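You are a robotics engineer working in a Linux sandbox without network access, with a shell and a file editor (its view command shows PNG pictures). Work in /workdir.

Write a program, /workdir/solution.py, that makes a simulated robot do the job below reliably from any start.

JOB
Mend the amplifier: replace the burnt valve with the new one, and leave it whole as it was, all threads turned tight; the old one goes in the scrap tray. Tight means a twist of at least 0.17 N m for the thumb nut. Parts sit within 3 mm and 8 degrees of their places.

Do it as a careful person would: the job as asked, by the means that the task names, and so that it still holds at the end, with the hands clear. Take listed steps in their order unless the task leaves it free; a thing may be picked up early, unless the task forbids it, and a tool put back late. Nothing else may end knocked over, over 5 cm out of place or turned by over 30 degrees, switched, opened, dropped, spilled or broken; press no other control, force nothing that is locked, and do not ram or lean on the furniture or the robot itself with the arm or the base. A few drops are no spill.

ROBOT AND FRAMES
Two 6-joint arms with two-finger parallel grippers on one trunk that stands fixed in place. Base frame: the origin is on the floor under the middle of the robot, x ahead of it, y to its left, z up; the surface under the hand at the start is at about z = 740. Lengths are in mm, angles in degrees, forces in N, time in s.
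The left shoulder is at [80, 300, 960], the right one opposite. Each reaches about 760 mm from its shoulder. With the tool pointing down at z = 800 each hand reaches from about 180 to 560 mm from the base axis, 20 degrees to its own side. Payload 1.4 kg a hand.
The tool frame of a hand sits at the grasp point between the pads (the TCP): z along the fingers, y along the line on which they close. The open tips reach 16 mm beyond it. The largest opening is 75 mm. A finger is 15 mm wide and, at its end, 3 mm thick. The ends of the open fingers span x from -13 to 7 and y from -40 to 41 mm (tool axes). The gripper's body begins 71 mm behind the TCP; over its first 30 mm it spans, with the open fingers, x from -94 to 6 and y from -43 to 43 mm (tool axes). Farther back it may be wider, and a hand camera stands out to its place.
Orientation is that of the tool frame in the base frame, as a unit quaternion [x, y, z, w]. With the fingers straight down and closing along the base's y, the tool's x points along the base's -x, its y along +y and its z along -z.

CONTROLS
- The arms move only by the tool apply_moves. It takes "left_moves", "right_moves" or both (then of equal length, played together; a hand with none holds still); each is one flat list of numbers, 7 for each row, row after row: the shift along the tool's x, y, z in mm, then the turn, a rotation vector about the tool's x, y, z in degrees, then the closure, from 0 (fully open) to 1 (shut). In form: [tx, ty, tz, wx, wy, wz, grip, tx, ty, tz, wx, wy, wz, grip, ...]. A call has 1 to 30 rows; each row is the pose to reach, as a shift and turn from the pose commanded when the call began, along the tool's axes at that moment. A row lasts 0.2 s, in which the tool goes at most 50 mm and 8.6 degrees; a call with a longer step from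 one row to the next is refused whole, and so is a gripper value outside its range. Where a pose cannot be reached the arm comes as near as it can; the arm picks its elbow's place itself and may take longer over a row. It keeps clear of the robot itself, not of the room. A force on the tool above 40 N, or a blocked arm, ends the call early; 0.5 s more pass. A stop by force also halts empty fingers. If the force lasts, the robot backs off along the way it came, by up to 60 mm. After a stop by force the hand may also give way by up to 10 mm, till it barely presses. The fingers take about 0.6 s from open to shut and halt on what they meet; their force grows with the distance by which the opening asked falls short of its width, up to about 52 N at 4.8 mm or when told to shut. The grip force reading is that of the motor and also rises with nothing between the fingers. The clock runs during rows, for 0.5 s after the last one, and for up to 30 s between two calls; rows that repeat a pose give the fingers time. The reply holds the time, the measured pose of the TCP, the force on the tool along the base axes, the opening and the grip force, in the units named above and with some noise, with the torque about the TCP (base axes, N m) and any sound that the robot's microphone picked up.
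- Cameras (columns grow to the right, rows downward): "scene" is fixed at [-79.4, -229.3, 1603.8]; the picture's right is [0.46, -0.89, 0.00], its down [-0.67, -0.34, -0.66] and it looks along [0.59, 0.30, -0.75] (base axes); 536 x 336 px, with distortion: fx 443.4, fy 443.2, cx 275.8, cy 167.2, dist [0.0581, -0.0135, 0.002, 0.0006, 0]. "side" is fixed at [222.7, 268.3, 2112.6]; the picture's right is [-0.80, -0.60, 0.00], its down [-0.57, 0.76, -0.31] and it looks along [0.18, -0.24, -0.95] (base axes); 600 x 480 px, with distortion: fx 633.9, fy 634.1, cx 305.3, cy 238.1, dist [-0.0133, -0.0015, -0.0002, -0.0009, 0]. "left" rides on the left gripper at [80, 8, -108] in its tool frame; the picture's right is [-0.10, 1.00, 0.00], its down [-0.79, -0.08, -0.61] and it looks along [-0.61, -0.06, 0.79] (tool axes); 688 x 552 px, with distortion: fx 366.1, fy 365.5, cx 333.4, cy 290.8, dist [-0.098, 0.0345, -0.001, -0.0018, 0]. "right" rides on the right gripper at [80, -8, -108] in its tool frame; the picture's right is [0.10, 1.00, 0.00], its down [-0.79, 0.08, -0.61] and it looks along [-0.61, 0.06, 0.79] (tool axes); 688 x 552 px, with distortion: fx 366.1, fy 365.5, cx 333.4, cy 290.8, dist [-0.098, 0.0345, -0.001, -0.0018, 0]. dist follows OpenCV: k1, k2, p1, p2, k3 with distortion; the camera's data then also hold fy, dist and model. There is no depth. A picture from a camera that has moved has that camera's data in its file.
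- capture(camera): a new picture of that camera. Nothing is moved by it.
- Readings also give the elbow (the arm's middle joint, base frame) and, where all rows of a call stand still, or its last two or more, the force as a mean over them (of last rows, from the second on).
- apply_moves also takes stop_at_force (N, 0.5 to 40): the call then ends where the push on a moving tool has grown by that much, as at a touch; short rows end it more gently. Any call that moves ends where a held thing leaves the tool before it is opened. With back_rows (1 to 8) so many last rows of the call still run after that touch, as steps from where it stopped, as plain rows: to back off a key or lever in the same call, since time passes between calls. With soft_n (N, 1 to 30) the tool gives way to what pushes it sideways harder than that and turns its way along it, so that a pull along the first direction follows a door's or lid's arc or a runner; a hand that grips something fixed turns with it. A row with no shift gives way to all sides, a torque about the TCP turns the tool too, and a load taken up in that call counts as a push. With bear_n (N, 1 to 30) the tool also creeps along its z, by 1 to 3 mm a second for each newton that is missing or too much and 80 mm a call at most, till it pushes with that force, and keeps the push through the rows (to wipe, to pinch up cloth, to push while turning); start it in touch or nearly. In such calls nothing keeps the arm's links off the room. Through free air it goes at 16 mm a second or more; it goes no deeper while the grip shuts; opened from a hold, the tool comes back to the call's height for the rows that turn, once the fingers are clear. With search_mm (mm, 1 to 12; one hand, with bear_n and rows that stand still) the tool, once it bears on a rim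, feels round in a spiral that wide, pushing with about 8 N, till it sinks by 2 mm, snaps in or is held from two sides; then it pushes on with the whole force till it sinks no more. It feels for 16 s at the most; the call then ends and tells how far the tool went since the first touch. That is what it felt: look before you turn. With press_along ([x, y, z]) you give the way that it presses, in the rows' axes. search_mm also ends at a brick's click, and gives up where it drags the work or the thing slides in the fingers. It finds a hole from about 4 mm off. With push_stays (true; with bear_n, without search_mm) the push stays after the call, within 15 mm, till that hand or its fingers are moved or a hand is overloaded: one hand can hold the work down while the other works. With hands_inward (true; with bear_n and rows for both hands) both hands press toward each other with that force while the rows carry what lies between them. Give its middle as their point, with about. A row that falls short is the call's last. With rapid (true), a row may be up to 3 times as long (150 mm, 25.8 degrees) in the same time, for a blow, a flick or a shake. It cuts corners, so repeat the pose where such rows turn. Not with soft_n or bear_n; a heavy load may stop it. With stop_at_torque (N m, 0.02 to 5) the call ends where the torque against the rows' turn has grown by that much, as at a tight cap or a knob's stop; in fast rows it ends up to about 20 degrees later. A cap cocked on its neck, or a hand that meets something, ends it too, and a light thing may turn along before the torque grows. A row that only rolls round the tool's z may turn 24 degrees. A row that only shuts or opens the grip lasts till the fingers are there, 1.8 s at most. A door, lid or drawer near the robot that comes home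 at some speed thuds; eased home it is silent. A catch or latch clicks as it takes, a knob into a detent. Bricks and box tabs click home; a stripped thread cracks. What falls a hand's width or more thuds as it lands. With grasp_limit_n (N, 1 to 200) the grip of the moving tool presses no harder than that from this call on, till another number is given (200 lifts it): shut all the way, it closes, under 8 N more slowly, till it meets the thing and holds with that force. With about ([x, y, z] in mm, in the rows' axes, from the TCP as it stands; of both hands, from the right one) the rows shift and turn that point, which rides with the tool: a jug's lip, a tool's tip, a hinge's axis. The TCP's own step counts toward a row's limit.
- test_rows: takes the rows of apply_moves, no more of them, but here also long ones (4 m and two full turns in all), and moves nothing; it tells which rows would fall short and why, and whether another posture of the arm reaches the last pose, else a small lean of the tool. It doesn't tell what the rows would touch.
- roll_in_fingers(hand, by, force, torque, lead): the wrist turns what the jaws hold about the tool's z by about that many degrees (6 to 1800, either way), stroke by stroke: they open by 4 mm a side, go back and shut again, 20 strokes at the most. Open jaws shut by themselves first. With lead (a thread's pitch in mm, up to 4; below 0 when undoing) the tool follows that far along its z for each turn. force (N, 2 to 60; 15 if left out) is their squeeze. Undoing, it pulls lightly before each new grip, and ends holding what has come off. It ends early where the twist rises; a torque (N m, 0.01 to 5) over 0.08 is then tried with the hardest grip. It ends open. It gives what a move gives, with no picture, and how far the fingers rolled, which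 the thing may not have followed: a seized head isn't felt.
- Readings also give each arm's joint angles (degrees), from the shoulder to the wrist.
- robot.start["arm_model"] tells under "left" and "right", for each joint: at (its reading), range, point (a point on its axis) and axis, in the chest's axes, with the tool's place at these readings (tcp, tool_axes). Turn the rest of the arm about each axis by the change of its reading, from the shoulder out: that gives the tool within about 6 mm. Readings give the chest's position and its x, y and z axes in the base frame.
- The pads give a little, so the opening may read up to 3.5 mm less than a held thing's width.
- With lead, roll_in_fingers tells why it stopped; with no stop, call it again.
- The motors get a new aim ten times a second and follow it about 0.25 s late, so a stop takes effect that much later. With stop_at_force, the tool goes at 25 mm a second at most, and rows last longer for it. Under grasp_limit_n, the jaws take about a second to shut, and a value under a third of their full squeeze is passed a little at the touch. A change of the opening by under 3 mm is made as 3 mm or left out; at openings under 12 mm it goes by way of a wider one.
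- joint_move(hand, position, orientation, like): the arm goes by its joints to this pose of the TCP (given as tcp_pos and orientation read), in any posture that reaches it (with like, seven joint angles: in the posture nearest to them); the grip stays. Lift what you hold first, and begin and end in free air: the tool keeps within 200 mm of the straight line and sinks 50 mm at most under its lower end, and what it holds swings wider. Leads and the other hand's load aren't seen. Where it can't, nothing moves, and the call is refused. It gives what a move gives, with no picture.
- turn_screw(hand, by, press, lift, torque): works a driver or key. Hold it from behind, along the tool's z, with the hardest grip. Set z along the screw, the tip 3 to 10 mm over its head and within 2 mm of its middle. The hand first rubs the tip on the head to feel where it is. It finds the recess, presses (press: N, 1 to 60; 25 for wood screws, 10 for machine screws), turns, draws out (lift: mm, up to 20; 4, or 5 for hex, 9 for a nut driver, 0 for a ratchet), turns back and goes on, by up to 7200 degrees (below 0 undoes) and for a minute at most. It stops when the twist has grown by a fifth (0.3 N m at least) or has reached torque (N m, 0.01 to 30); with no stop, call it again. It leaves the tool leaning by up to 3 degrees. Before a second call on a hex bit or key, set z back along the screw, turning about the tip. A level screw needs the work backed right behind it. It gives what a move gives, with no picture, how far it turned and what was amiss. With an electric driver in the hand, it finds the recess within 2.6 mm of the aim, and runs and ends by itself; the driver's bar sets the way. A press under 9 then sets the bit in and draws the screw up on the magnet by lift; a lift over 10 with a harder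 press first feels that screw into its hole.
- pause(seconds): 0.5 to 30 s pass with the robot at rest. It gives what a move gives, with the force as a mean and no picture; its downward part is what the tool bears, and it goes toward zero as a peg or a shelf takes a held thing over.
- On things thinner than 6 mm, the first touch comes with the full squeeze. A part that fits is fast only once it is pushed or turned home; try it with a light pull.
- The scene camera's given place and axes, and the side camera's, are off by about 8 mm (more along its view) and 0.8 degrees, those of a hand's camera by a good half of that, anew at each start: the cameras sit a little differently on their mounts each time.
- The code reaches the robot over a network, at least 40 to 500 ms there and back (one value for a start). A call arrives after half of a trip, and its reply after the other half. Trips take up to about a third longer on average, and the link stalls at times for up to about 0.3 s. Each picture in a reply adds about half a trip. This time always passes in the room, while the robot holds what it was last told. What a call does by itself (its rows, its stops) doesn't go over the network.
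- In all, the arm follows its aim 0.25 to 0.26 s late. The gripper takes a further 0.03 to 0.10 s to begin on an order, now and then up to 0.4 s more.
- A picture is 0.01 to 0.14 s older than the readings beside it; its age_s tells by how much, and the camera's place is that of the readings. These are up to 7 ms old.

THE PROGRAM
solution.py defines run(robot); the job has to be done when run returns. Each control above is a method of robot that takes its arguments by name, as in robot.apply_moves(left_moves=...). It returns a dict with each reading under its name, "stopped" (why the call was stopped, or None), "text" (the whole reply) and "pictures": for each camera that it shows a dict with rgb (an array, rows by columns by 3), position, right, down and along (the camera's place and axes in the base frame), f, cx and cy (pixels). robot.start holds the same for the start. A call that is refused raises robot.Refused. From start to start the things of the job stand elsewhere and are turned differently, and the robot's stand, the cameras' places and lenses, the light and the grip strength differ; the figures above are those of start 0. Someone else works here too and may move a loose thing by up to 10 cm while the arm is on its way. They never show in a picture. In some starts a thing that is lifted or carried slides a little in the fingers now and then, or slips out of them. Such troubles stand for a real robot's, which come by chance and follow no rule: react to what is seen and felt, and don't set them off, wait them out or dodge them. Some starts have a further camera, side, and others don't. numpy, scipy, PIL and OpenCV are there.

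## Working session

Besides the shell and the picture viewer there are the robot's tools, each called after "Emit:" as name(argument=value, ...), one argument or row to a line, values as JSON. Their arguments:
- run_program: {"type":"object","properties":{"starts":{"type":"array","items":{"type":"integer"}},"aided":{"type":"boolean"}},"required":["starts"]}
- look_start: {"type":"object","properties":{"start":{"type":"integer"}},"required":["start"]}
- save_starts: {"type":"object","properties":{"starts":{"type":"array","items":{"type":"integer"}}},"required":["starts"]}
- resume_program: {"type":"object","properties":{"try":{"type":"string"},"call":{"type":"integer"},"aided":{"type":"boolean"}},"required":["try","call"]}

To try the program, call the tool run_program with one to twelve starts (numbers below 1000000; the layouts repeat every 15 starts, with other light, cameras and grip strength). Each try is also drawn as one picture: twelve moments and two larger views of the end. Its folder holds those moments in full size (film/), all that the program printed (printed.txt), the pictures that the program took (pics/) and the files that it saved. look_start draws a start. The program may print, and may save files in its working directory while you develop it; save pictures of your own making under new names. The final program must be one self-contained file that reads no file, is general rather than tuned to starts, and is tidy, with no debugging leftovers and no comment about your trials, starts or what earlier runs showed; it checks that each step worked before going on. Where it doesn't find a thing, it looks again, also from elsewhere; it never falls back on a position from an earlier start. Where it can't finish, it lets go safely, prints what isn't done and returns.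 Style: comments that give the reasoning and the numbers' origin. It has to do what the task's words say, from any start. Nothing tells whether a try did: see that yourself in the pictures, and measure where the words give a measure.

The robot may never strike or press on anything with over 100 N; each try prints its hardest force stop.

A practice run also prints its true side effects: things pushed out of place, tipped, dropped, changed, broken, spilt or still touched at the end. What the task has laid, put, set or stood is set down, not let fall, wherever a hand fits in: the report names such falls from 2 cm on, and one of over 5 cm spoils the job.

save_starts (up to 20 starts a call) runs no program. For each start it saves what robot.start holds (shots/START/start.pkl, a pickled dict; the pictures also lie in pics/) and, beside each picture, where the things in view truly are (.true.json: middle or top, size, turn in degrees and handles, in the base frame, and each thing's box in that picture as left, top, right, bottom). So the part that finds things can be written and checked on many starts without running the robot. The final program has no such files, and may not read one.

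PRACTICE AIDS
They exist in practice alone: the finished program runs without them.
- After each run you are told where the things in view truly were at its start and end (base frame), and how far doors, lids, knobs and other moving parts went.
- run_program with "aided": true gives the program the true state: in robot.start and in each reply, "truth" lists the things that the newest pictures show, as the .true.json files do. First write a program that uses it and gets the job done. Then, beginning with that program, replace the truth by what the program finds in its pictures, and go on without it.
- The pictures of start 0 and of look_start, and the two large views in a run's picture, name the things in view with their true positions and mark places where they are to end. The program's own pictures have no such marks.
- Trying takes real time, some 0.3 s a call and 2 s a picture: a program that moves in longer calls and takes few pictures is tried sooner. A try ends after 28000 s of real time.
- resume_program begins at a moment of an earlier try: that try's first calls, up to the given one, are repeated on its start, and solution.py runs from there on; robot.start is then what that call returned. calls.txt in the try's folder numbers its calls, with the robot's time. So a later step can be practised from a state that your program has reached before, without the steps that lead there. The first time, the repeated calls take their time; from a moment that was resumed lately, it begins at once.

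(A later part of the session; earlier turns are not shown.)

```bash
cd /workdir; cat src/55_valves.py src/80_steps.py src/90_run.py
```

```text
    def survey(self):
        self.find(self.stand, self.tray, self.new)

    # -- the valves
    # The new valve lies on the table.  No grip that reaches it there fits between the other valves, so
    # it is taken aslant, stood in the block, and taken again from above.

    @staticmethod
    def valve_holds(pitches, heights, depths=(8,)):
        """Rows of grips across a valve's glass, in all turns about it, and the figures of each row.
        At pitch 0 the fingers point along the valve to its foot; its axis passes the tool at z = depth."""
        figures = np.array([(p, h, d) for p in pitches for h in heights for d in depths], float)
        holds = [tool_at(h * UP, attitude(0, p), (-2, 0, d)) for p, h, d in figures]
        return turned(np.eye(4), 6) @ np.array(holds)[:, None], figures.T

    def lying_holds(self, valve):
        """Grips from above on a valve that lies on or leans against something, and their costs."""
        pitches = [*range(-140, -59, 10), *range(55, 126, 10), *(() if valve.is_level(valve.pose) else range(-45, 46, 15))]
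        holds, (_, height, depth) = self.valve_holds(pitches, (9, 30, 42, 54), (8, 11, 14))
        holds = holds[:, np.abs((valve.pose @ holds)[0, :, 2, 1]) < 0.65].reshape(-1, 1, 4, 4)
        return holds, np.repeat((depth - 8) / 25 + np.abs(height - 30) / 200, len(holds) // len(depth))

    def upending_hold(self):
        holds, (pitch, _, _) = self.valve_holds((-60, -52, -45, 53, 59, 65), (42, 54))
        # With a pitch below 0 the camera looks along the valve and sees little of its foot.
        return self.best_hold(self.new, holds, 0.25 * (pitch < 0), turned(self.hole, 6), (30, 25))

    def lay_out_valve(self):
        """Lay the new valve in the open, if possible turned so that it can be upended."""
        valve, out = self.new, self.outward(self.amp[:, 3])
        self.note_bare(self.view_of(apply(self.room, (-60, -190, TABLE)), reach=(260, 360)))
        places = np.array([lying(*apply(self.room, (x, y, 0))[:2], out + yaw)
                           for x in range(-300, 130, 20) for y in range(-260, -80, 20) for yaw in range(0, 360, 20)])
        places = self.rng.permutation(places[self.free_places(valve, places) > 25])
        if not len(places):
            raise Trouble("no room for the new valve")
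        upending = self.valve_holds([59], [54])[0][0]
        costs = np.clip(0.7 - self.rate(places @ upending[(places[0] @ upending)[:, 2, 2].argmin()], valve, 30), 0, 0.7)
        some = np.r_[np.argsort(costs, kind="stable")[:50], np.arange(len(places))[-30:]]
        # It may be laid down rolled a little, as the grip needs.
        rolls = np.array([0, -15, 15, -30, 30])
        places = places[some, None] @ np.array([placed(0, 0, roll) for roll in rolls])
        costs = costs[some, None] + np.abs(rolls) / 200
        self.fetch(valve, *self.lying_holds(valve), places, costs, 25)
        self.check_grasp()
        self.set_down(self.best_place(valve, self.grasp, places, 30, costs)[1])

    def pick_lying_valve(self):
        for _ in range(4):
            if self.on_table(self.new):
                self.locate(self.new)
            merit, hold = self.upending_hold()
            if merit > 0.3 and self.on_table(self.new):
                self.pick(self.new, hold, 50)
                self.rise(30)
                self.check_grasp()
                return
            self.lay_out_valve()
        raise Trouble("the new valve can't be upended")

    def stand_valve(self):
        valve = self.new
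        if self.seated(valve, self.hole):
            return self.confirm(valve, 2, 0)
        if self.held:    # after a failed try it may sit askew in the fingers
            self.put_down()
        self.pick_lying_valve()
        seat = self.best_place(valve, self.grasp, turned(self.hole, 4), 25)[1]
        self.travel(raised(seat, SPIGOT + 20) @ inv(self.grasp))
        self.arm.line(raised(seat, SPIGOT + 7) @ inv(self.grasp), step=3)
        found = self.match(self.check_grasp(), [self.stand], [1.5, 1.5, 0.8, 0.2, 0.2, 1], self.hole[:3, 3])
        seat = frame(apply(found.motion if found else np.eye(4), self.hole[:3, 3]), seat[:3, :3])
        self.insert(seat, PINS, (0, 0, -PINS))
        self.lower(seat)
        self.let_go()
        valve.pose = seat
        self.back_off()
        self.unseen[:] = True
        self.confirm(valve, 1.5, 0)

    def tray_places(self):
        """Poses of a valve in the tray, as flat as may be, and what its fall from each of them costs."""
        places, falls = [], []
        for tilt in (55, 65, 75, 85):
            for yaw in (-36, -18, 0, 18, 36, 144, 162, 180, 198, 216):
                for spare in (1, 7):
                    # The lower edge of the base is lowest; the middle comes to rest 16 mm above the floor.
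                    height = 32 * np.cos(np.radians(tilt)) + 15.5 * np.sin(np.radians(tilt)) + spare
                    R = rot(z=90 + yaw) @ rot(y=tilt)
                    middle = (TRAY_FLOOR + height) * UP - heading(90 + yaw) * (4 + 32 * (1 - np.sin(np.radians(tilt))))
                    places.append(self.tray.pose @ tool_at(middle, R, VALVE_MIDDLE))
                    falls.append(height - 15.5 + abs(wrap(2 * yaw)) / 20)
        return turned(places, 12), np.array(falls)[:, None] / 30

    def pulling_hold(self):
        holds, (pitch, _, _) = self.valve_holds(range(-35, 56, 10), (46, 56))
        places, costs = self.tray_places()
        return self.best_hold(self.old, holds, np.abs(pitch - 12) / 500, places, (30, 30), costs)

    def pull_valve(self):
        valve, arm = self.old, self.arm
        merit, hold = self.pulling_hold()
        if merit < -0.9:
            raise Trouble("no grip on the burnt valve")
        self.pick(valve, hold, 35, turn=0.1)
        seat = valve.pose
        for force in range(4, 33, 3):
            self.press(-force)
            self.rise(4, step=2)
            LOG("  pull", force, motion_of(arm.pose @ self.grasp @ inv(seat), seat[:3, 3]), arm.reply[arm.hand + "_contact_force"], arm.opening, TRUE(self, valve))
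            if self.height_over(seat) > 7:
                break
        else:
            raise Trouble("the burnt valve doesn't come out")
        self.press(-valve.weight)
        arm.line(raised(seat, 35) @ inv(self.grasp), step=4, learn=False)
        self.check_grasp()

    def tray_is_filled(self):
        """Under 5 % of the empty tray's floor are dark and not yellow; a burnt valve makes that 20 %."""
        self.locate(self.tray)
        view = self.look()
        pixels = view.project(apply(self.tray.pose, np.mgrid[-34:35:1, -56:57:1, 755:756].reshape(3, -1).T))
        colours = view.sample(view.smooth, pixels)[view.shows(pixels)]
        if len(colours) < 0.7 * len(pixels):
            raise Trouble("the tray is hidden")
        light, (_, red, green) = colours[:, :2].mean(1), features(colours).T
        share = np.mean((light < 0.75 * np.percentile(light, 60)) & (green - red < 0.3))
        LOG("  tray filled", share, len(colours))
        SHOW("tray", view, None)
        return share > 0.1

    def scrap_valve(self):
        valve = self.old
        if self.scrapped:
            return
        if not self.held:
            self.locate(self.tray)
            if self.seated(valve, self.socket):
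                self.pull_valve()
            else:
                self.fetch(valve, *self.lying_holds(valve), *self.tray_places(), 35)
        places, costs = self.tray_places()
        place = self.best_place(valve, self.grasp, places, 30, costs)[1]
        LOG("  tray place", between(place[:3, 2], UP), apply(inv(self.tray.pose), apply(place, VALVE_MIDDLE)))
        self.set_down(place)
        LOG("  scrapped", TRUE(self, valve))
        self.lose(valve)
        self.regain()
        if not self.scrapped:
            raise Trouble("the burnt valve is not in the tray")

    def note_line(self, view, seen_pose):
        """Turn the new valve's model so that its line is where the picture shows it."""
        angle, shown = white_line(view, seen_pose)
        self.unseen &= ~shown
        if angle is not None:
            self.new.pose = self.new.pose @ placed(0, 0, angle)
            LOG("  line noted", TRUE(self, self.new))
        return angle is not None

    def find_line(self):
        """Look at the standing valve from the sides that the arm can reach, till its line shows."""
        valve, seen = self.new, None
        if self.unseen.sum() < 20:
            self.unseen[:] = True
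        for _ in range(4):
            def worth(eyes):
                gain = (sides_shown(valve.pose, eyes) & self.unseen).sum(1)
                return (gain >= 15) * (gain + aslant(valve.pose[:3, 3], eyes))
            try:
                view = self.view_of(apply(valve.pose, (0, 0, 15)), valve, (140, 200), worth)
            except Trouble:
                break
            seen = bool(seen)
            if found := self.match(view, [valve], [2, 2, 1, 0.2, 0.2, 0], valve.pose[:3, 3]):
                valve.pose, seen = found.motion @ valve.pose, True
                if self.note_line(view, valve.pose):
                    self.unseen[:] = True
                    return True
        if seen is False:
            self.unseen[:] = True
            raise Trouble("the new valve is not where it should be", valve)
        # Till it is seen, take it to be in the middle of the hidden side.
        angle = round(np.degrees(np.angle(self.unseen @ np.exp(1j * np.radians(np.arange(360))))))
        valve.pose, self.unseen = valve.pose @ placed(0, 0, angle), np.roll(self.unseen, -angle)
        return False

    def turn_valve(self):
        """Turn the standing valve's line toward the robot, as far as the arm can in one go."""
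        valve, arm = self.new, self.arm
        holds, (pitch, _, _) = self.valve_holds(range(0, 61, 10), (54,))
        holds, costs = holds.reshape(-1, 1, 4, 4), np.repeat(pitch / 300, holds.shape[1])
        seat, wanted = valve.pose, wrap(self.outward(valve.pose[:, 3]) - 90 - bearing(valve.pose[:2, 0]))
        for angle in np.sign(wanted) * np.arange(min(abs(wanted), 120), 0, -20):
            way = np.array([seat @ placed(0, 0, a) for a in np.linspace(0, angle, 12)])
            merit = self.rate(way[[0, 4, 8, 11], None, None] @ holds, valve, 5).min(0)[:, 0] - costs
            if merit.max() > 0.1:
                LOG("  turn", wanted, angle, merit.max())
                self.pick(valve, holds[merit.argmax(), 0], 20, turn=0)
                seat = valve.pose
                arm.follow([seat @ placed(0, 0, a, 1) @ inv(self.grasp) for a in np.linspace(0, angle, 24)], learn=False)
                self.lower(seat)
                self.let_go()
                valve.pose = seat @ placed(0, 0, angle)
                return self.back_off()
        raise Trouble("the new valve can't be turned")

    def pick_standing_valve(self):
        holds, (pitch, _, _) = self.valve_holds(range(-10, 51, 10), (48, 56))
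        # It is best if the camera sees the line, and if the fingers point along the valve.
        line = np.abs(wrap(np.arange(0, 360, 6) - 90))
        costs = (np.abs(pitch - 15)[:, None] / 200 + np.clip(line - 40, 0, 30) / 100).ravel()
        for _ in range(7):
            if self.find_line():
                merit, hold = self.best_hold(self.new, holds.reshape(-1, 1, 4, 4), costs, self.socket[None], (25, 30))
                if merit > 0.1:
                    self.pick(self.new, hold, 50, turn=0)
                    return self.rise(25, step=4)
            self.turn_valve()
        raise Trouble("no grip on the new valve that brings its line to the dot")

    def fit_valve(self):
        valve, arm = self.new, self.arm
        if self.fitted:
            return
        if not (self.seated(valve, self.hole) or self.seated(valve, self.socket)):
            self.stand_valve()
        self.pick_standing_valve()
        self.check_grasp()
        self.travel(raised(self.socket, SPIGOT + 20) @ inv(self.grasp))
        arm.line(raised(self.socket, SPIGOT + 9) @ inv(self.grasp), step=3)
        view = self.check_grasp()
        if self.note_line(view, self.seen_pose):
            self.take(valve)
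        seat = raised(self.near_chassis(view, SOCKET * UP), SOCKET)
        self.insert(seat, PINS, (0, 0, -PINS), keyed=True)
        # It clicks at about 20 N, and at that the glass creeps in any but the hardest grip.
        arm.heard = ""
        arm.grip(55)
        for force in (8, 15, 20, 24, 27):
            self.push(force)
            LOG("  push", force, motion_of(arm.pose @ self.grasp @ inv(seat), seat[:3, 3]), arm.reply[arm.hand + "_contact_force"], arm.opening, TRUE(self, valve))
            if "snap" in arm.heard or "click" in arm.heard:
                break
        else:
            raise Trouble("the new valve doesn't click")
        self.let_go()
        valve.pose, self.fitted = seat, True
        self.back_off()

    # -- when something goes wrong

    def recover(self, missing):
        """Get the hand free, and stop trusting the place of what has gone missing."""
        arm, thing = self.arm, self.held
        arm.read(self.robot.pause(seconds=1.5))    # till the fingers, and what has left them, are at rest
        if thing and not thing.fills(arm.opening):
            thing.pose = arm.pose @ self.grasp
            self.held, arm.load, missing = None, [], thing
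        if missing not in (None, self.chassis, self.held):
            self.lose(missing)
        if self.held:
            # What doesn't follow a pull of 20 mm (8 N) is fast in a socket or on a thread.
            low = arm.pose
            self.press(-thing.weight)
            if slack(arm.joints_for(raised(low, 20))) > 0:
                self.rise(20, step=4)
                if arm.pose[2, 3] < low[2, 3] + 8:
                    self.let_go()
        if not self.held:
            arm.effort = NO_EFFORT
            arm.relax()
            arm.open_to(max(arm.opening, 36))
            self.back_off()
            if missing is self.chassis:
                self.locate_amplifier()

    def regain(self):
        """Find what is lost.  The burnt valve may already be where it belongs."""
        if self.lost is self.old and self.tray_is_filled():
            self.lost, self.scrapped = None, True
        elif self.lost:
            self.retrieve(self.lost)

    def put_down(self):
        """Leave the held thing on a free part of the table."""
        thing = self.held
        if thing is self.cage:
            return self.park_cage()
        if thing in self.nuts:
            places, costs = self.nut_places(thing)
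        else:
            places = np.array([lying(*apply(self.room, (x, y, 0))[:2], yaw)
                               for x in range(-300, 130, 30) for y in range(-260, -80, 30) for yaw in range(0, 360, 20)])
            places, costs = turned(places[np.argsort(-self.free_places(thing, places))[:200]], 15), 0.0
        merit, place = self.best_place(thing, self.grasp, places, 30, costs)
        if merit < -0.9:
            raise Trouble("no place for the %s" % thing.name)
        self.set_down(place)

    def clear_hand(self):
        if self.held:
            self.put_down()
        self.travel(frame((310, 300 * SIDE[self.arm.hand], 975), attitude(0, 10)))

    def attempt(self, name, step, *arguments, tries=6, seek=True):
        """Each step can be begun anew from whatever state a failed try has left.  Returns whether it worked."""
        for _ in range(tries):
            try:
                trouble, self.trouble = self.trouble, None
                if trouble and self.things:
                    self.recover(getattr(trouble, "missing", None))
                if seek:
                    self.regain()
                step(*arguments)
                return True
            except Exception as trouble:    # whatever it is, the arm must not be left in the work
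                self.trouble = trouble
                print("%s: %s" % (name, trouble))
        return False

    # -- the whole job

    def on_nuts(self, name, step):
        """Do a step for both nuts.  One that has fallen out of sight or reach is left for later."""
        for nut, side in zip(self.nuts, (1, -1)):
            if not self.attempt(name, step, nut, side, tries=4):
                if self.held or self.seated(nut, self.stud(side)):
                    return False
                self.lost = None
        return True

    def mend(self):
        do = self.attempt
        ready = (do("finding the amplifier", self.find_work) and do("measuring the arm", self.calibrate)
                 and do("finding the loose parts", self.survey) and do("standing the new valve", self.stand_valve))
        # A nut that has fallen behind the cage can only be got at with the cage off.  If that happens
        # while the nuts go back on, it takes a second round.
        for _ in range(2):
            ready = (ready and self.on_nuts("taking off a nut", self.remove_nut) and do("taking off the cage", self.park_cage)
                     and do("scrapping the burnt valve", self.scrap_valve) and do("fitting the new valve", self.fit_valve)
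                     and self.on_nuts("gathering a nut", lambda nut, _: self.park_nut(nut)))
            at_hand = all(self.on_table(nut) for nut in self.nuts)
            ready = ready and do("putting back the cage", self.replace_cage) and self.on_nuts("screwing on a nut", self.replace_nut)
            if not ready or not at_hand or len(self.tight) == len(self.nuts):
                break
        if self.arm:
            do("clearing the hand", self.clear_hand, seek=False)

    def undone(self):
        states = {"the burnt valve is not in the tray": self.scrapped, "the new valve is not fitted": self.fitted,
                  "the cage is not on": self.closed, "a nut is not on tight": len(self.tight) == len(self.nuts),
                  "the hand is not clear": not self.trouble}
        return [what for what, done in states.items() if not done]


def run(robot):
    job = Job(robot)
    job.mend()
    print("NOT DONE: " + "; ".join(job.undone()) if job.undone() else "The amplifier is mended.")
```

```bash
cd /workdir; cat src/60_nuts.py
```

```text
    # -- the nuts
    # The far nut is out of reach with the fingers straight down, so they are pitched forward and the
    # hand swings about the stud in strokes.

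    NUT_POINT = np.array([-0.5, 0, 10])    # between the tips, which then stay 2.5 mm above the cage
    TIP_POINTS = NUT_POINT, (3, 0, 13), (-2, 0, 13)    # for a nut that lies low: also the tips' corners
    NUT_PITCH = 20
    NUT_FORCE = 25

    def nut_hold(self, head, yaw):
        return tool_at(head, attitude(self.outward(head) + yaw, self.NUT_PITCH), self.NUT_POINT)

    def swing(self, head):
        """Half the widest stroke that the joints allow."""
        for half in range(90, 20, -5):
            poses = [self.nut_hold(head + dz * UP, yaw) for yaw in np.linspace(-half, half, 9) for dz in (0, 35)]
            if slack(self.arm.joints_for(poses)).min() > 4:
                return half
        raise Trouble("a nut is out of reach")

    def sweep(self, head, start, end, lift=lambda share: 0):
        """Poses of a stroke; lift gives the height over the head for each share of it."""
        shares = np.linspace(0, 1, int(abs(end - start) / 7.5) + 2)[1:]
        return [self.nut_hold(head + lift(s) * UP, start + s * (end - start)) for s in shares]

    def reach_nut(self, nut, end):
        """Bring the open fingers round a nut on its stud, at one end (1 or -1) of the strokes.
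        Returns the nut's head and the yaw there."""
        head = apply(nut.pose, NUT_HEAD)
        yaw = end * self.swing(head)
        self.arm.open_to(nut.opening)
        self.travel(self.nut_hold(head + 35 * UP, yaw))
        view = self.look()
        nut.pose = self.near_chassis(view, apply(inv(self.amp), head)) @ inv(self.amp) @ nut.pose
        if found := self.match(view, [nut], [0.4, 0.4, 1, 0, 0, 0], head):
            nut.pose = found.motion @ nut.pose
        head = apply(nut.pose, NUT_HEAD)
        self.arm.approach(self.nut_hold(head, yaw), self.NUT_POINT, level=1.5, turn=3)
        return head, yaw

    def grip_nut(self, force):
        """Its head is 23.7 mm wide, and the pads give a little."""
        if not 20 < self.arm.grip(force) < 26:
            raise Trouble("the fingers aren't on a nut's rim")

    def swing_back(self, nut, head, yaw):
        """Open and go back to the stroke's start, a little higher so that the tips don't drag."""
        self.arm.open_to(nut.opening)
        now = (apply(self.arm.pose, self.NUT_POINT) - head)[2]
        self.arm.follow(self.sweep(head, -yaw, yaw, lambda share: np.interp(share, (0, 0.8, 1), (max(now, 4), 4, 0))))
        self.arm.settle(self.nut_hold(head, yaw), self.NUT_POINT, level=2, height=3, turn=3, tries=3)

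    def comes_off(self, head, start, end):
        """A stroke that ends with a pull of 9 mm.  On its thread the nut lets the hand follow by 3."""
        arm = self.arm
        low = np.r_[head[:2], apply(arm.pose, self.NUT_POINT)[2]]
        pull = [self.nut_hold(low + dz * UP, end) for dz in (3, 6, 9)]
        arm.follow(self.sweep(low, start, end) + pull, learn=False)
        LOG("stroke", apply(arm.pose, self.NUT_POINT) - low, arm.opening)
        return apply(arm.pose, self.NUT_POINT)[2] > low[2] + 5

    def unscrew(self, nut):
        head, yaw = self.reach_nut(nut, -1)
        self.tight = [other for other in self.tight if other is not nut]
        # The thread has a pitch of 1 mm and lets go after a little over six turns.
        for _ in range(9 * 180 // -yaw):
            self.grip_nut(self.NUT_FORCE)
            if self.comes_off(head, yaw, -yaw):
                nut.pose = frame(apply(self.arm.pose, self.NUT_POINT) - NUT_HEAD)
                self.take(nut)
                return self.rise(20)
            head[2] -= yaw / 180
            nut.pose = raised(nut.pose, -yaw / 180)
            self.swing_back(nut, head, yaw)
        raise Trouble("a nut doesn't come off")

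    def screwing_hold(self, nut):
        holds = turned(np.eye(4), 10) @ tool_at(NUT_HEAD, attitude(0, self.NUT_PITCH), self.NUT_POINT)
        merit = self.rate(nut.pose @ holds, nut, 30)
        return merit.max(), holds[merit.argmax()]

    def righting_holds(self):
        """Grips across a nut's rim, and their costs: it is to be put down as nearly upright as may be.  Near the
        table the hand can only pitch from -30 to 48 degrees, so from its head it gets onto its hub by way of its rim."""
        grips = list(itertools.product(range(-180, 180, 6), self.TIP_POINTS, (10.5, 7.5)))
        holds = turned(np.eye(4), 15) @ [[tool_at(height * UP, attitude(0, pitch), point)] for pitch, point, height in grips]
        costs = [max(-30 - pitch, pitch - 48, 0) / 60 + abs(pitch - 10) / 400 + point[2] / 30 - height / 60
                 for pitch, point, height in grips]
        return holds.reshape(-1, 4, 4), np.repeat(costs, holds.shape[1])

    def wall_holds(self, nut):
        """Grips that just get a nut into the open, whichever way it lies.  Against the chassis only those
        fit that are square to it."""
        middle, square = apply(nut.pose, (0, 0, 8)), bearing(self.amp[:2, 0])
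        tilts = np.array(list(itertools.product(range(0, 360, 10), (-30, -15, 0, 15, 30, 37, 43, 47, 51), (-24, -12, 0, 12, 24))))
        holds = [tool_at(middle, attitude(square + yaw, pitch, lean), point) for yaw, pitch, lean in tilts for point in self.TIP_POINTS]
        return inv(nut.pose) @ holds, np.repeat(4 + np.abs(tilts[:, 2]) / 200, len(self.TIP_POINTS))

    def pick_fallen_nut(self, nut):
        holds, costs = map(np.concatenate, zip(self.righting_holds(), self.wall_holds(nut)))
        merit = self.rate(nut.pose @ holds, nut, self.lift_of(nut))
        best = np.where(merit > -0.9, merit / 3 - costs + 8 * np.minimum(merit, 0), -99).argmax()
        LOG("  nut hold", merit[best], costs[best], (nut.pose @ holds[best])[:3, 2], holds[best][:3, 2], (merit > -0.9).sum())
        if merit[best] < -0.9:
            raise Trouble("no grip on a nut", nut)
        self.pick(nut, holds[best], 35)
        self.rise(self.lift_of(nut))

    def nut_places(self, nut):
        """Free places for the held nut, near by and out of the cage's way, in the attitudes that the
        hand can give it there; and their costs.  It rights itself from a tilt of some 25 degrees."""
        spots = np.mgrid[-240:241:15, -230:60:15, TABLE:TABLE + 1].reshape(3, -1).T
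        places = apply(self.room, spots)
        gaps = self.free_places(nut, np.array([frame(place) for place in places]))
        costs = (np.maximum(40 - gaps, 0) / 60 + np.maximum(-110 - spots[:, 1], 0) / 250
                 + norm(places[:, :2] - nut.pose[:2, 3], axis=1) / 1000)
        good = [i for i in np.argsort(costs) if gaps[i] > 15]
        if not good:
            raise Trouble("no room for a nut")
        good = good[:10] + good[10:130:6]
        out = self.outward(places[good[0]])
        turns = np.array([attitude(out + yaw, pitch) for yaw in range(-90, 91, 18) for pitch in range(-36, 53, 4)]) @ self.grasp[:3, :3]
        tilts = np.degrees(np.arccos(np.clip(turns[:, 2, 2], -1, 1)))
        # The finger tips may reach lower than the nut; then it is let go from a few millimetres up.
        tips = [apply(inv(self.grasp), (x, 0, 16)) - NUT_HEAD for x in (-5, 6)]
        heights = np.maximum(nut.rest_height(turns), 2.5 - (turns[:, 2] @ np.transpose(tips)).min(1))
        poses = np.array([tool_at(height * UP, R, NUT_HEAD) for height, R in zip(heights, turns)])[tilts < tilts.min() + 30]
        return (np.array([frame(places[i]) for i in good])[:, None] @ poses,
                costs[good, None] - costs[good[0]] + (tilts[tilts < tilts.min() + 30] - tilts.min()) / 25)

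    def carry_nut(self, goal):
        """Straight up, level across and straight down, so that if it slips it lands flat and stays near."""
        ends = self.arm.pose, goal
        top = max(pose[2, 3] for pose in ends)
        for pose in ends:
            if top - pose[2, 3] > 50 and slack(self.arm.joints_for(corner := raised(pose, top - pose[2, 3]))) > 3:
                self.travel(corner)
        self.travel(goal)

    def park_nut(self, nut):
        """Stand a nut on the open table, from the hand or from wherever it has fallen."""
        for _ in range(7):
            if self.held:
                self.check_grasp()
                self.put_down()
                self.forget(nut)
            if nut not in self.things:
                self.retrieve(nut)
            if self.on_table(nut) and self.screwing_hold(nut)[0] > 0.1:
                return
            self.note_bare(self.view_of(apply(self.room, (0, -130, TABLE)), reach=(260, 360)))
            self.pick_fallen_nut(nut)
        raise Trouble("a nut can't be stood up")

    def remove_nut(self, nut, side):
        if self.seated(nut, self.stud(side)):
            self.note_bare(self.view_of(apply(self.room, (60 * side, -130, TABLE)), reach=(260, 360)))
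            self.unscrew(nut)
        self.park_nut(nut)

    def start_nut(self, nut, side):
        """Take a nut from the table, slip it over a stud and turn it onto the thread."""
        arm = self.arm
        self.park_nut(nut)
        self.pick(nut, self.screwing_hold(nut)[1], 40, turn=0)
        self.rise(25)
        self.grip_nut(40)
        seat = raised(self.stud(side), THREAD)
        seat = seat @ placed(0, 0, self.outward(seat[:, 3]) + 180 - bearing((seat @ inv(self.grasp))[:2, 0]))
        self.carry_nut(raised(seat, STUD_LEAD + 25) @ inv(self.grasp))
        arm.line(raised(seat, STUD_LEAD + 14) @ inv(self.grasp), step=3)
        view = self.check_grasp(plain=0)
        seat = self.near_chassis(view, (side * STUD_X, 0, STUD_TOP)) @ inv(self.amp) @ seat
        self.insert(seat, STUD_LEAD, (0, 0, 0), play=0.8)
        self.lower(seat)
        head, end = apply(arm.pose, self.NUT_POINT), -self.swing(apply(seat, NUT_HEAD))
        arm.follow(self.sweep(head, 0, end + 5), learn=False)
        self.press(-nut.weight)
        if self.comes_off(head, end + 5, end):
            raise Trouble("a nut doesn't take the thread")
        self.let_go()
        nut.pose = raised(self.stud(side), THREAD + end / 360)
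        self.back_off()

    def screw_down(self, nut):
        """Run a nut down and tighten it, till the twist is 0.28 N m above that of the free strokes.
        That is the 0.17 N m asked for and well over twice the scatter of the joints' friction.
        The fingers slip round the knurled head at about 0.01 N m for each newton of grip, which
        limits the twist; it swells and ebbs every 30 degrees, so it is read every 8."""
        arm = self.arm
        head, yaw = self.reach_nut(nut, 1)
        free, force, down = [], 40, self.amp[2, 3] + CAGE_TOP
        for _ in range(10 * 180 // yaw):
            near = nut.pose[2, 3] < down + 2 and len(free) >= 3
            self.grip_nut(force if near else 20)
            marks = np.r_[yaw, np.arange(32 * near, -1, -8) - yaw]
            for start, end in zip(marks, marks[1:]):
                arm.follow(self.sweep(head, start, end), learn=False)
                if not near:
                    free.append(arm.twist)
                twist = arm.twist - np.median(free)
                LOG("  down", end, force, nut.pose[2, 3], apply(arm.pose, self.NUT_POINT) - head, arm.opening, twist, TRUE(self, nut))
                if near and twist >= 0.28:
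                    arm.relax()
                    arm.open_to(nut.opening)
                    nut.pose = raised(nut.pose, down - nut.pose[2, 3])
                    self.tight.append(nut)
                    self.back_off()
                    return print("a nut is tight at %.2f N m" % twist)
                force += 2 * (near and twist > 0.1)
            drop = min(yaw / 180, nut.pose[2, 3] - down)
            head[2] -= drop
            nut.pose = raised(nut.pose, -drop)
            self.swing_back(nut, head, yaw)
        raise Trouble("a nut doesn't get tight")

    def replace_nut(self, nut, side):
        if not self.seated(nut, self.stud(side)):
            self.start_nut(nut, side)
        if nut not in self.tight:
            self.screw_down(nut)

    # -- the cage
    # Its lower edge has to rise 109 mm to clear the studs.

    CAGE_LIFT = 125

    def cage_holds(self):
        most = 30 if self.cage.is_level(self.cage.pose) else 60
        tilts = np.array([(end, pitch, lean) for end in (0, 180) for pitch in range(-10, 51, 10) for lean in range(-most, most + 1, 10)])
        holds = [tool_at(HANDLE, attitude(*tilt), (-2, 0, 6)) for tilt in tilts]
        return np.array(holds)[:, None], norm(tilts[:, 1:] * (1, 1.5), axis=1) / (5 * most)

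    def cage_places(self):
        """Free places in front of the amplifier; the narrower, the more they cost."""
        places = np.array([self.room @ placed(x, y, yaw, TABLE - DECK) for x in range(-150, 200, 25)
                           for y in range(-270, -100, 20) for yaw in range(-60, 61, 15)])
        gaps = self.free_places(self.cage, places)
        LOG("  cage places", np.sort(gaps)[::-1][[0, 20, 100]])
        good = np.argsort(-gaps)[:150]
        good = good[gaps[good] > 20]
        if not len(good):
            raise Trouble("no room for the cage")
        return places[good], np.maximum(60 - gaps[good], 0) / 60

    def carry_cage(self, place):
        """Straight up by the handle from where it is, righting it on the way, and level across to above a place."""
        arm, start = self.arm, self.arm.pose @ self.grasp
        above = tool_at(np.r_[apply(start, HANDLE)[:2], HANDLE[2] + self.CAGE_LIFT], rot(z=bearing(start[:2, 0])), HANDLE)
        arm.line(above @ inv(self.grasp), step=7, learn=False)
        arm.line(raised(place, self.CAGE_LIFT - place[2, 3]) @ inv(self.grasp), step=15, learn=False)

    def cage_hold(self, places, costs=0.0):
        lifts = self.CAGE_LIFT + HANDLE[2] - apply(self.cage.pose, HANDLE)[2], self.CAGE_LIFT - places[0, 2, 3]
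        merit, hold = self.best_hold(self.cage, *self.cage_holds(), places, lifts, costs)
        if merit < -0.9:
            raise Trouble("no grip on the cage")
        return hold

    def park_cage(self):
        """Stand it on the open table, from the amplifier, from the hand or from wherever it has fallen."""
        cage = self.cage
        if not self.held:
            if self.on_table(cage) and cage.room(cage.pose, self.chassis.boxes()) > 20:
                return
            self.note_bare(self.view_of(apply(self.room, (0, -190, TABLE)), reach=(260, 360)))
            self.pick(cage, self.cage_hold(*self.cage_places()), 50, turn=0.6)
        self.closed = False
        places, costs = self.cage_places()
        place = self.best_place(cage, self.grasp, places, self.CAGE_LIFT + DECK - TABLE, costs)[1]
        LOG("  cage place", apply(inv(self.amp), place[:3, 3]), wrap(bearing(place[:2, 0]) - bearing(self.amp[:2, 0])))
        self.carry_cage(place)
        self.arm.line(raised(place, 30) @ inv(self.grasp), step=15, learn=False)
        self.set_down(place)
        self.confirm(cage, 2, 1)
        LOG("  parked", TRUE(self, cage))

    def lower_cage(self):
        cage, arm = self.cage, self.arm
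        self.park_cage()
        hold = self.cage_hold(self.amp[None])
        # The cage will hide the chassis, so measure that first, from where the hand is going to be.
        arm.open_to(FULL_OPENING)
        self.travel(raised(self.amp, 25) @ hold)
        self.shift_amplifier(self.near_chassis(self.look(), (0, 0, 850)))
        self.pick(cage, hold, 50, turn=1)
        self.carry_cage(self.amp)
        self.check_grasp()
        entry = STUD_TOP - CAGE_TOP + 2
        arm.line(raised(self.amp, entry + 12) @ inv(self.grasp), step=6, learn=False)
        self.check_grasp(plain=0)
        self.insert(self.amp, entry, CAGE_TOP * UP, turn=0.35)
        self.lower(self.amp, 4, within=3)
        self.let_go()
        cage.pose = self.amp
        self.back_off()

    def replace_cage(self):
        # If it has slipped, it may have dropped home by itself; on a stud's tip that end is 15 mm higher.
        ends = apply(inv(self.amp) @ self.cage.pose, [(x, 0, CAGE_TOP) for x in (-STUD_X, STUD_X)])
        if self.held or norm(ends - [(x, 0, CAGE_TOP) for x in (-STUD_X, STUD_X)], axis=1).max() > 5:
            self.lower_cage()
        self.confirm(self.cage, 1, 0.3)
        self.cage.pose, self.closed = self.amp, True
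        LOG("  cage on", TRUE(self, self.cage))
```

```bash
cd /workdir; python3 build.py; cat dev/st.py; cat dev/exp1.py; cat dev/exp.txt; ls runs | tail -20; grep -n "hold\|TROUBLE\|spot\|STEP" runs/046_start86/log.txt | tail -60 | cut -c1-200
```

```text
"""load(RUN,K) -> job restored from a checkpoint (offline)"""
import sys,pickle,os
sys.path.insert(0,'/workdir/dev')
os.makedirs('/workdir/off',exist_ok=True); os.chdir('/workdir/off')
import sol
from sol import *
def load(run,k):
    r=sol._Robot(None,run); job=Job(r)
    st=pickle.load(open('/workdir/runs/%s/state_%s.pkl'%(run,k),'rb')); sol._thaw(job,st); sol._W['job']=job
    sol._W['truth']=r.old['log'][st['n']-1]['r'].get('truth')
    sol.LOG=lambda *a: print(*a)
    return job


# ======== experiment: let things fall on purpose
import os as _os
_E = dict(k=None, left=None, rng=np.random.default_rng(int(_os.path.basename(_os.getcwd()).split("start")[-1])))
_RANGE = {3: (40, 330), 4: (30, 280), 5: (30, 280), 6: (130, 420), 7: (45, 380), 8: (40, 330), 11: (120, 430), 12: (30, 280), 13: (30, 280)}
_STEPS = eval(open("/workdir/dev/exp.txt").read())[int(_os.path.basename(_os.getcwd()).split("start")[-1])]
def _hook(job, k):
    _E["left"] = None
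    if k in _STEPS:
        _E["left"] = _STEPS[k] or _E["rng"].uniform(*_RANGE[k]); LOG("EXP will drop after", _E["left"])
_send = Arm.send
def _dropping_send(self, aims, **options):
    if self.load and _E["left"] is not None and self.closure == 1:
        path = [self.aim]
        for a in aims:
            n = int(norm((forward(self.hand, a) - forward(self.hand, path[-1]))[:3, 3]) / 8) + 1
            path += list(np.linspace(path[-1], a, n + 1)[1:])
        far = np.cumsum(norm(np.diff(forward(self.hand, np.array(path))[:, :3, 3], axis=0), axis=1))
        if far[-1] > _E["left"] and far[-1] > 14:
            i = int(np.searchsorted(far, _E["left"])) + 1; _E["left"] = None
            _send(self, path[1:i + 1:2] + [path[i]])
            load, self.load = self.load, []
            job = _W["job"]; LOG("EXP drops", job.held.name, apply(inv(job.amp), apply(self.pose @ job.grasp, job.held.middle)))
            self.open_to(60); _send(self, [self.aim] * 5); self.grip(30); self.load = load
            self.aim, self.sent, self.sure = self.q, self.q, False
            t = [t for t in _W["truth"] or [] if job.held.name in t["name"] and "centre" in t]
            LOG("EXP fell", [(apply(inv(job.amp), apply(MINE(job), x["centre"])).round(), x.get("tilt")) for x in t])
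            raise Trouble("dropped on purpose")
        if far[-1] > 14: _E["left"] -= far[-1]
    return _send(self, aims, **options)
Arm.send = _dropping_send
{75:{3:0,6:0,8:0}, 76:{7:0,8:0,11:0}, 79:{3:0,7:0,11:0}, 85:{6:0,7:0,8:0}, 86:{7:0,8:0,12:0}, 87:{6:0,8:0,13:0}}
039_start48
039_start49
039_start51
040_start14
041_start49
042_start0
043_start47
043_start48
043_start65
043_start66
043_start68
043_start69
044_start47
045_start48
046_start75
046_start76
046_start79
046_start85
046_start86
046_start87
275:[481 1280s]   spot new valve (array([  84.43, -122.12]), 36, np.float64(0.37))
276:[481 1280s]   hold new valve -9.0 False
277:[483 1285s]   hold new valve 0.06 (array([-8.,  0., 32.]), array([ 1., -0., -0.]))
287:[502 1324s]   spot new valve (array([ 62.95, -99.61]), -4, np.float64(0.38))
288:[502 1324s]   hold new valve -9.0 False
289:[504 1331s]   hold new valve 0.19 (array([-8.,  0., 32.]), array([ 1., -0., -0.]))
299:[524 1372s] TROUBLE the new valve can't be upended ['fit_valve', 'stand_valve', 'pick_lying_valve']
300:[530 1382s]   spot new valve (array([ 104.92, -100.46]), 32, np.float64(0.34))
301:[530 1382s]   hold new valve -0.66 (array([-8.1 ,  0.  , 43.57]), array([ 0.91,  0.  , -0.42]))
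302:[533 1389s]   hold new valve 0.17 (array([-8.2 ,  0.  , 29.14]), array([ 0.94, -0.  ,  0.34]))
312:[553 1427s]   spot new valve (array([115.42, -97.79]), 18, np.float64(0.42))
313:[553 1427s]   hold new valve -9.0 False
314:[555 1434s]   hold new valve 0.17 (array([-8.2 ,  0.  , 29.14]), array([ 0.94, -0.  ,  0.34]))
324:[573 1469s]   spot new valve (array([119.32, -99.58]), 15, np.float64(0.33))
325:[573 1469s]   hold new valve -9.0 False
326:[575 1478s]   hold new valve 0.17 (array([-8.23,  0.  , 30.58]), array([ 0.98, -0.  ,  0.17]))
336:[595 1518s]   spot new valve (array([100.11, -99.34]), 35, np.float64(0.38))
337:[595 1518s]   hold new valve -9.0 False
338:[597 1524s]   hold new valve 0.19 (array([-8.,  0., 32.]), array([ 1., -0., -0.]))
348:[614 1558s] TROUBLE the new valve can't be upended ['fit_valve', 'stand_valve', 'pick_lying_valve']
349:[620 1568s]   spot new valve (array([ 103.7 , -100.76]), 37, np.float64(0.36))
350:[620 1568s]   hold new valve -0.74 (array([-7.89,  0.  , 56.41]), array([ 0.86,  0.  , -0.52]))
351:[622 1573s]   hold new valve 0.19 (array([-8.,  0., 32.]), array([ 1., -0., -0.]))
361:[640 1608s]   spot new valve (array([ 103.24, -100.81]), 35, np.float64(0.39))
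362:[640 1608s]   hold new valve -0.5 (array([-8.1 ,  0.  , 43.57]), array([ 0.91,  0.  , -0.42]))
363:[642 1614s]   hold new valve 0.11 (array([-8.,  0., 32.]), array([ 1., -0., -0.]))
373:[662 1656s]   spot new valve (array([ 20.61, -99.96]), -4, np.float64(0.31))
374:[662 1656s]   hold new valve -9.0 False
375:[665 1662s]   hold new valve 0.19 (array([-8.,  0., 32.]), array([ 1., -0., -0.]))
385:[687 1705s]   spot new valve (array([ 103.41, -100.48]), 36, np.float64(0.39))
386:[687 1705s]   hold new valve -0.66 (array([-7.89,  0.  , 56.41]), array([ 0.86,  0.  , -0.52]))
387:[689 1710s]   hold new valve 0.19 (array([-8.,  0., 32.]), array([ 1., -0., -0.]))
397:[705 1745s] TROUBLE the new valve can't be upended ['fit_valve', 'stand_valve', 'pick_lying_valve']
398:[711 1754s]   spot new valve (array([102.75, -99.76]), 38, np.float64(0.33))
399:[711 1754s]   hold new valve -9.0 False
400:[713 1759s]   hold new valve 0.15 (array([-7.53,  0.  , 33.36]), array([ 0.98, -0.  , -0.17]))
410:[732 1796s]   spot new valve (array([  83.45, -121.63]), 35, np.float64(0.39))
411:[732 1796s]   hold new valve -9.0 False
412:[734 1803s]   hold new valve 0.13 (array([-8.,  0., 32.]), array([ 1., -0., -0.]))
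422:[753 1845s]   spot new valve (array([ 102.68, -121.56]), 36, np.float64(0.43))
423:[753 1845s]   hold new valve -0.5 (array([-8.05,  0.85, 55.57]), array([ 0.9 , -0.09, -0.42]))
424:[755 1850s]   hold new valve 0.15 (array([-8.23,  0.  , 30.58]), array([ 0.98, -0.  ,  0.17]))
434:[775 1887s]   spot new valve (array([121.33, -98.78]), 36, np.float64(0.36))
435:[775 1887s]   hold new valve -0.47 (array([-8.05,  0.85, 43.57]), array([ 0.9 , -0.09, -0.42]))
436:[777 1896s]   hold new valve 0.17 (array([-8.2 ,  0.  , 29.14]), array([ 0.94, -0.  ,  0.34]))
446:[797 1937s] TROUBLE the new valve can't be upended ['fit_valve', 'stand_valve', 'pick_lying_valve']
447:[803 1946s]   spot new valve (array([117.08, -98.16]), 17, np.float64(0.4))
448:[803 1946s]   hold new valve -9.0 False
449:[805 1954s]   hold new valve 0.19 (array([-8.,  0., 32.]), array([ 1., -0., -0.]))
459:[825 1996s]   spot new valve (array([ 103.58, -100.02]), 36, np.float64(0.39))
460:[825 1996s]   hold new valve -0.57 (array([-7.89,  0.  , 56.41]), array([ 0.86,  0.  , -0.52]))
461:[827 2001s]   hold new valve 0.13 (array([-8.23,  0.  , 30.58]), array([ 0.98, -0.  ,  0.17]))
471:[846 2039s]   spot new valve (array([ 96.43, -98.91]), 15, np.float64(0.36))
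472:[846 2039s]   hold new valve -9.0 False
473:[848 2044s]   hold new valve 0.13 (array([-8.,  0., 32.]), array([ 1., -0., -0.]))
483:[868 2083s]   spot new valve (array([ 105.43, -119.36]), 36, np.float64(0.38))
484:[868 2083s]   hold new valve -0.49 (array([-8.05,  0.85, 55.57]), array([ 0.9 , -0.09, -0.42]))
485:[870 2089s]   hold new valve 0.15 (array([-8.23,  0.  , 30.58]), array([ 0.98, -0.  ,  0.17]))
495:[887 2124s] TROUBLE the new valve can't be upended ['fit_valve', 'stand_valve', 'pick_lying_valve']
496:[887 2124s] STEP 9 clearing the hand call 887 real 1154.72
```

```bash
cd /workdir; sed -n 225,300p runs/046_start86/log.txt | cut -c1-220; ls runs/046_start86 | head -80 | tr '\n' ' '; cat dev/plot.py | head -40
```

```text
[417 1137s] EXP fell [(array([-276.,   23.,  755.]), 93)]
[417 1137s] TROUBLE dropped on purpose ['fit_valve', 'travel', 'travel', 'run_joints', '_dropping_send']
[425 1152s]    weigh [-276.   21.  755.] 90 True 0.27 0.99
[425 1152s]    weigh [-276.   21.  755.] 90 True 0.27 0.99
[425 1152s]    weigh [-276.   21.  755.] 90 True 0.27 0.99
[425 1152s]    weigh [-275.   20.  756.] 90 True 0.25 1.0
[425 1152s]    weigh [-276.   21.  755.] 90 True 0.27 0.99
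[425 1152s]    weigh [-265.   10.  775.] 137 False 0.17 1.0
[425 1152s]    weigh [-267.   10.  771.] 118 False 0.18 0.99
[425 1152s]    weigh [-271.   17.  763.] 87 False 0.19 1.0
[425 1152s]    weigh [-268.   17.  764.] 108 False 0.2 0.97
[425 1152s]    weigh [-269.   11.  773.] 141 False 0.16 1.0
[425 1152s]    weigh [-275.    3.  781.] 32 False 0.11 1.0
[425 1152s]    weigh [-265.    8.  774.] 117 False 0.21 0.96
[425 1152s]    weigh [-259.    8.  776.] 51 False 0.13 0.92
[425 1152s]    weigh [-182.  -21.  799.] 0 False 0.06 0.05
[425 1152s]    weigh [  0.  -0. 836.] 2 False 0.07 0.22
[428 1164s]    weigh [-278.   23.  757.] 91 True 0.34 1.0
[428 1164s]    weigh [-278.   23.  757.] 91 True 0.33 1.0
[428 1164s]    weigh [-278.   23.  757.] 91 True 0.34 1.0
[428 1164s]    weigh [-278.   23.  757.] 91 True 0.34 1.0
[428 1164s]    weigh [-278.   23.  758.] 91 True 0.33 1.0
[428 1164s]    weigh [-264.   11.  770.] 114 False 0.06 0.28
[428 1164s]   retrieved new valve [-278.24   22.53  757.26] off [-1.7 -1.8 -2.3] z 755 tilt 93/90.6 yaw -29/54
[430 1168s]   spot new valve (array([-277.35,   24.26]), 8, np.float64(0.33))
[430 1168s]   hold new valve -9.0 False
[432 1173s]   hold new valve -0.45 (array([-9.63, -5.56, 17.73]), array([ 0.75,  0.43, -0.5 ]))
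[436 1180s]   match new valve (0.37, 81, array([-0.14,  2.69,  1.03,  0.04, -0.03, -0.32]), 4.1)
[440 1190s]   settle 2 [-0.34  0.06 -1.03 -0.13  0.15  0.15]
[441 1191s]   grip new valve 30.6
[443 1194s]   match new valve (0.6, 77, array([ 0.28,  2.17,  1.72,  1.04, -0.8 ,  0.91]), 3.5)
[443 1194s]   truth off [-5.4 -2.4 -3.4] z 777 tilt 93/91.5 yaw -29/53
[444 1202s] EVENT slide new valve [-3.9 -1.7  3.4] z 808.0 tilt 93 96
[446 1214s] EVENT slide new valve [-2.8 -1.2 -0.7] z 788.0 tilt 100 94
[447 1214s]   match new valve (0.35, 52, array([-0.46, -0.42,  1.69,  4.81, -2.56, -0.1 ]), 3.1)
[447 1214s]   truth off [0.7 3.2 0.6] z 789 tilt 94/91.6 yaw 124/148
[451 1221s]   settle 2 [-0.87 -0.54 -1.33 -0.06  0.22 -0.03]
[452 1224s]   lower [-3.69 -2.99 -3.07 -0.63  0.77 -0.06] [-1.2, -0.9, 9.8] off [1.9 3.4 2.3] z 755 tilt 91/90.5 yaw 141/150
[457 1233s]   spot new valve (array([  40.58, -122.31]), 15, np.float64(0.32))
[457 1233s]   hold new valve -0.93 (array([-4.15,  0.88, 49.07]), array([ 0.69, -0.15, -0.71]))
[459 1237s]   hold new valve 0.09 (array([-6.83,  0.  , 34.62]), array([ 0.94, -0.  , -0.34]))
[463 1249s]   match new valve (0.29, 66, array([ 2.  ,  0.66,  0.23, -0.02,  0.01,  0.01]), 3.1)
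[467 1258s]   settle 2 [-0.52  0.27  0.28 -0.14 -0.39 -0.01]
[468 1259s]   grip new valve 27.7
[470 1261s]   match new valve (0.45, 45, array([ 0.72,  1.72, -1.09,  0.22, -0.1 ,  0.14]), 0.8)
[470 1261s]   truth off [-1.  -0.6 -0.6] z 786 tilt 92/91.9 yaw 139/53
[473 1266s]   match new valve (0.44, 44, array([-0.09,  1.96, -1.28,  0.79, -0.07,  0.02]), 1.0)
[473 1266s]   truth off [-1.5 -1.7 -0.8] z 786 tilt 92/91.3 yaw 162/73
[475 1270s]   settle 0 [ 0.26 -0.1   0.54  0.05 -0.12 -0.08]
[476 1272s]   lower [-3.84 -2.12 -1.23 -0.48  0.9   0.1 ] [-1.0, -0.3, 9.1] off [-0.8 -1.2  0.6] z 755 tilt 91/90.8 yaw 165/127
[481 1280s]   spot new valve (array([  84.43, -122.12]), 36, np.float64(0.37))
[481 1280s]   hold new valve -9.0 False
[483 1285s]   hold new valve 0.06 (array([-8.,  0., 32.]), array([ 1., -0., -0.]))
[486 1298s]   match new valve (0.24, 58, array([ 0.58,  0.21, -0.09, -0.02,  0.  , -0.18]), 1.0)
[488 1302s]   settle 0 [ 0.14  0.07  0.11 -0.14  0.1  -0.04]
[489 1304s]   grip new valve 28.8
[491 1306s]   match new valve (0.48, 58, array([-0.2 , -0.59,  1.79, -1.63,  0.26,  0.1 ]), 1.1)
[491 1306s]   truth off [-1.1 -0.4 -0.2] z 785 tilt 92/91.7 yaw 160/69
[494 1310s]   match new valve (0.5, 59, array([ 1.29,  1.65, -0.85, -0.25,  0.38, -0.14]), 1.5)
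[494 1310s]   truth off [ 0.9 -0.7  0.5] z 786 tilt 92/91.6 yaw 122/38
[496 1315s]   settle 0 [ 0.45 -0.1   0.33  0.01  0.06 -0.01]
[497 1317s]   lower [-2.38 -1.39 -1.27 -0.37  0.41 -0.05] [0.3, -1.0, 8.3] off [ 0.5 -0.9  0.7] z 755 tilt 90/90.8 yaw 128/41
[502 1324s]   spot new valve (array([ 62.95, -99.61]), -4, np.float64(0.38))
[502 1324s]   hold new valve -9.0 False
[504 1331s]   hold new valve 0.19 (array([-8.,  0., 32.]), array([ 1., -0., -0.]))
[508 1346s]   match new valve (0.23, 56, array([ 0.89,  0.23, -0.14, -0.02,  0.02,  1.5 ]), 1.6)
[511 1352s]   settle 1 [-0.56 -0.08  0.66 -0.29  0.35 -0.39]
[512 1353s]   grip new valve 30.6
[514 1355s]   match new valve (0.24, 39, array([-1.58, -0.11,  0.81, -1.61,  1.91, -0.59]), 3.2)
[514 1355s]   truth off [-1.5 -0.6 -1.1] z 785 tilt 92/91.4 yaw 120/42
[517 1360s]   match new valve (0.28, 43, array([-0.32, -0.05, -0.76, -0.72,  0.16, -0.39]), 1.4)
[517 1360s]   truth off [-1.3 -3.1 -0.3] z 786 tilt 92/91.5 yaw 158/82
[520 1366s]   settle 1 [ 0.01  0.25  1.05  0.05 -0.03 -0.05]
[521 1368s]   lower [-1.78 -1.64 -1.08 -0.34  0.43  0.05] [0.3, 1.2, 9.0] off [-1.8 -2.4  0.6] z 755 tilt 91/91.0 yaw 161/101
[524 1372s] TROUBLE the new valve can't be upended ['fit_valve', 'stand_valve', 'pick_lying_valve']
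[530 1382s]   spot new valve (array([ 104.92, -100.46]), 32, np.float64(0.34))
calls.txt dbg film film.png log.pkl log.txt pics printed.txt solution.py state_0.pkl state_1.pkl state_2.pkl state_3.pkl state_4.pkl state_5.pkl state_6.pkl state_7.pkl state_8.pkl state_9.pkl state_c102.pkl state_c105.pkl state_c179.pkl state_c183.pkl state_c192.pkl state_c195.pkl state_c197.pkl state_c199.pkl state_c201.pkl state_c205.pkl state_c293.pkl state_c296.pkl state_c30.pkl state_c304.pkl state_c307.pkl state_c315.pkl state_c317.pkl state_c32.pkl state_c320.pkl state_c323.pkl state_c332.pkl state_c339.pkl state_c34.pkl state_c341.pkl state_c345.pkl state_c354.pkl state_c36.pkl state_c366.pkl state_c367.pkl state_c369.pkl state_c371.pkl state_c373.pkl state_c377.pkl state_c38.pkl state_c389.pkl state_c398.pkl state_c399.pkl state_c402.pkl state_c404.pkl state_c407.pkl state_c41.pkl state_c412.pkl state_c424.pkl state_c427.pkl state_c429.pkl state_c431.pkl state_c435.pkl state_c44.pkl state_c442.pkl state_c446.pkl state_c456.pkl state_c458.pkl state_c46.pkl state_c462.pkl state_c469.pkl state_c472.pkl state_c48.pkl state_c480.pkl state_c482.pkl state_c485.pkl state_c490.pkl import cv2,numpy as np
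def panel(sets,xr,yr,title,w=460,h=380):
    im=np.full((h,w,3),255,np.uint8);P=lambda x,y:(int((x-xr[0])/(xr[1]-xr[0])*w),int(h-(y-yr[0])/(yr[1]-yr[0])*h))
    for r,ax in((xr,0),(yr,1)):
        st=10**np.floor(np.log10((r[1]-r[0])/3));st*=5 if (r[1]-r[0])/st>15 else 1
        for v in np.arange(np.ceil(r[0]/st)*st,r[1],st):
            a,b=(P(v,yr[0]),P(v,yr[1])) if ax==0 else (P(xr[0],v),P(xr[1],v))
            cv2.line(im,a,b,(120,)*3 if abs(v)<1e-9 else (220,)*3,1);cv2.putText(im,'%g'%round(v,3),(a[0]+2,a[1]-3),0,.35,(0,0,0))
    for (x,y),c in zip(sets,[(200,0,0),(0,0,220),(0,150,0),(200,0,200),(0,150,200),(0,0,0)]):
        for a,b in zip(x,y): cv2.circle(im,P(a,b),2,c,-1)
    cv2.putText(im,title,(60,14),0,.5,(0,0,0));cv2.rectangle(im,(0,0),(w-1,h-1),(0,0,0));return im
def save(ims,c=3):
    while len(ims)%c: ims.append(0*ims[0])
    cv2.imwrite('/workdir/v/a.png',np.vstack([np.hstack(ims[i:i+c]) for i in range(0,len(ims),c)]))
```

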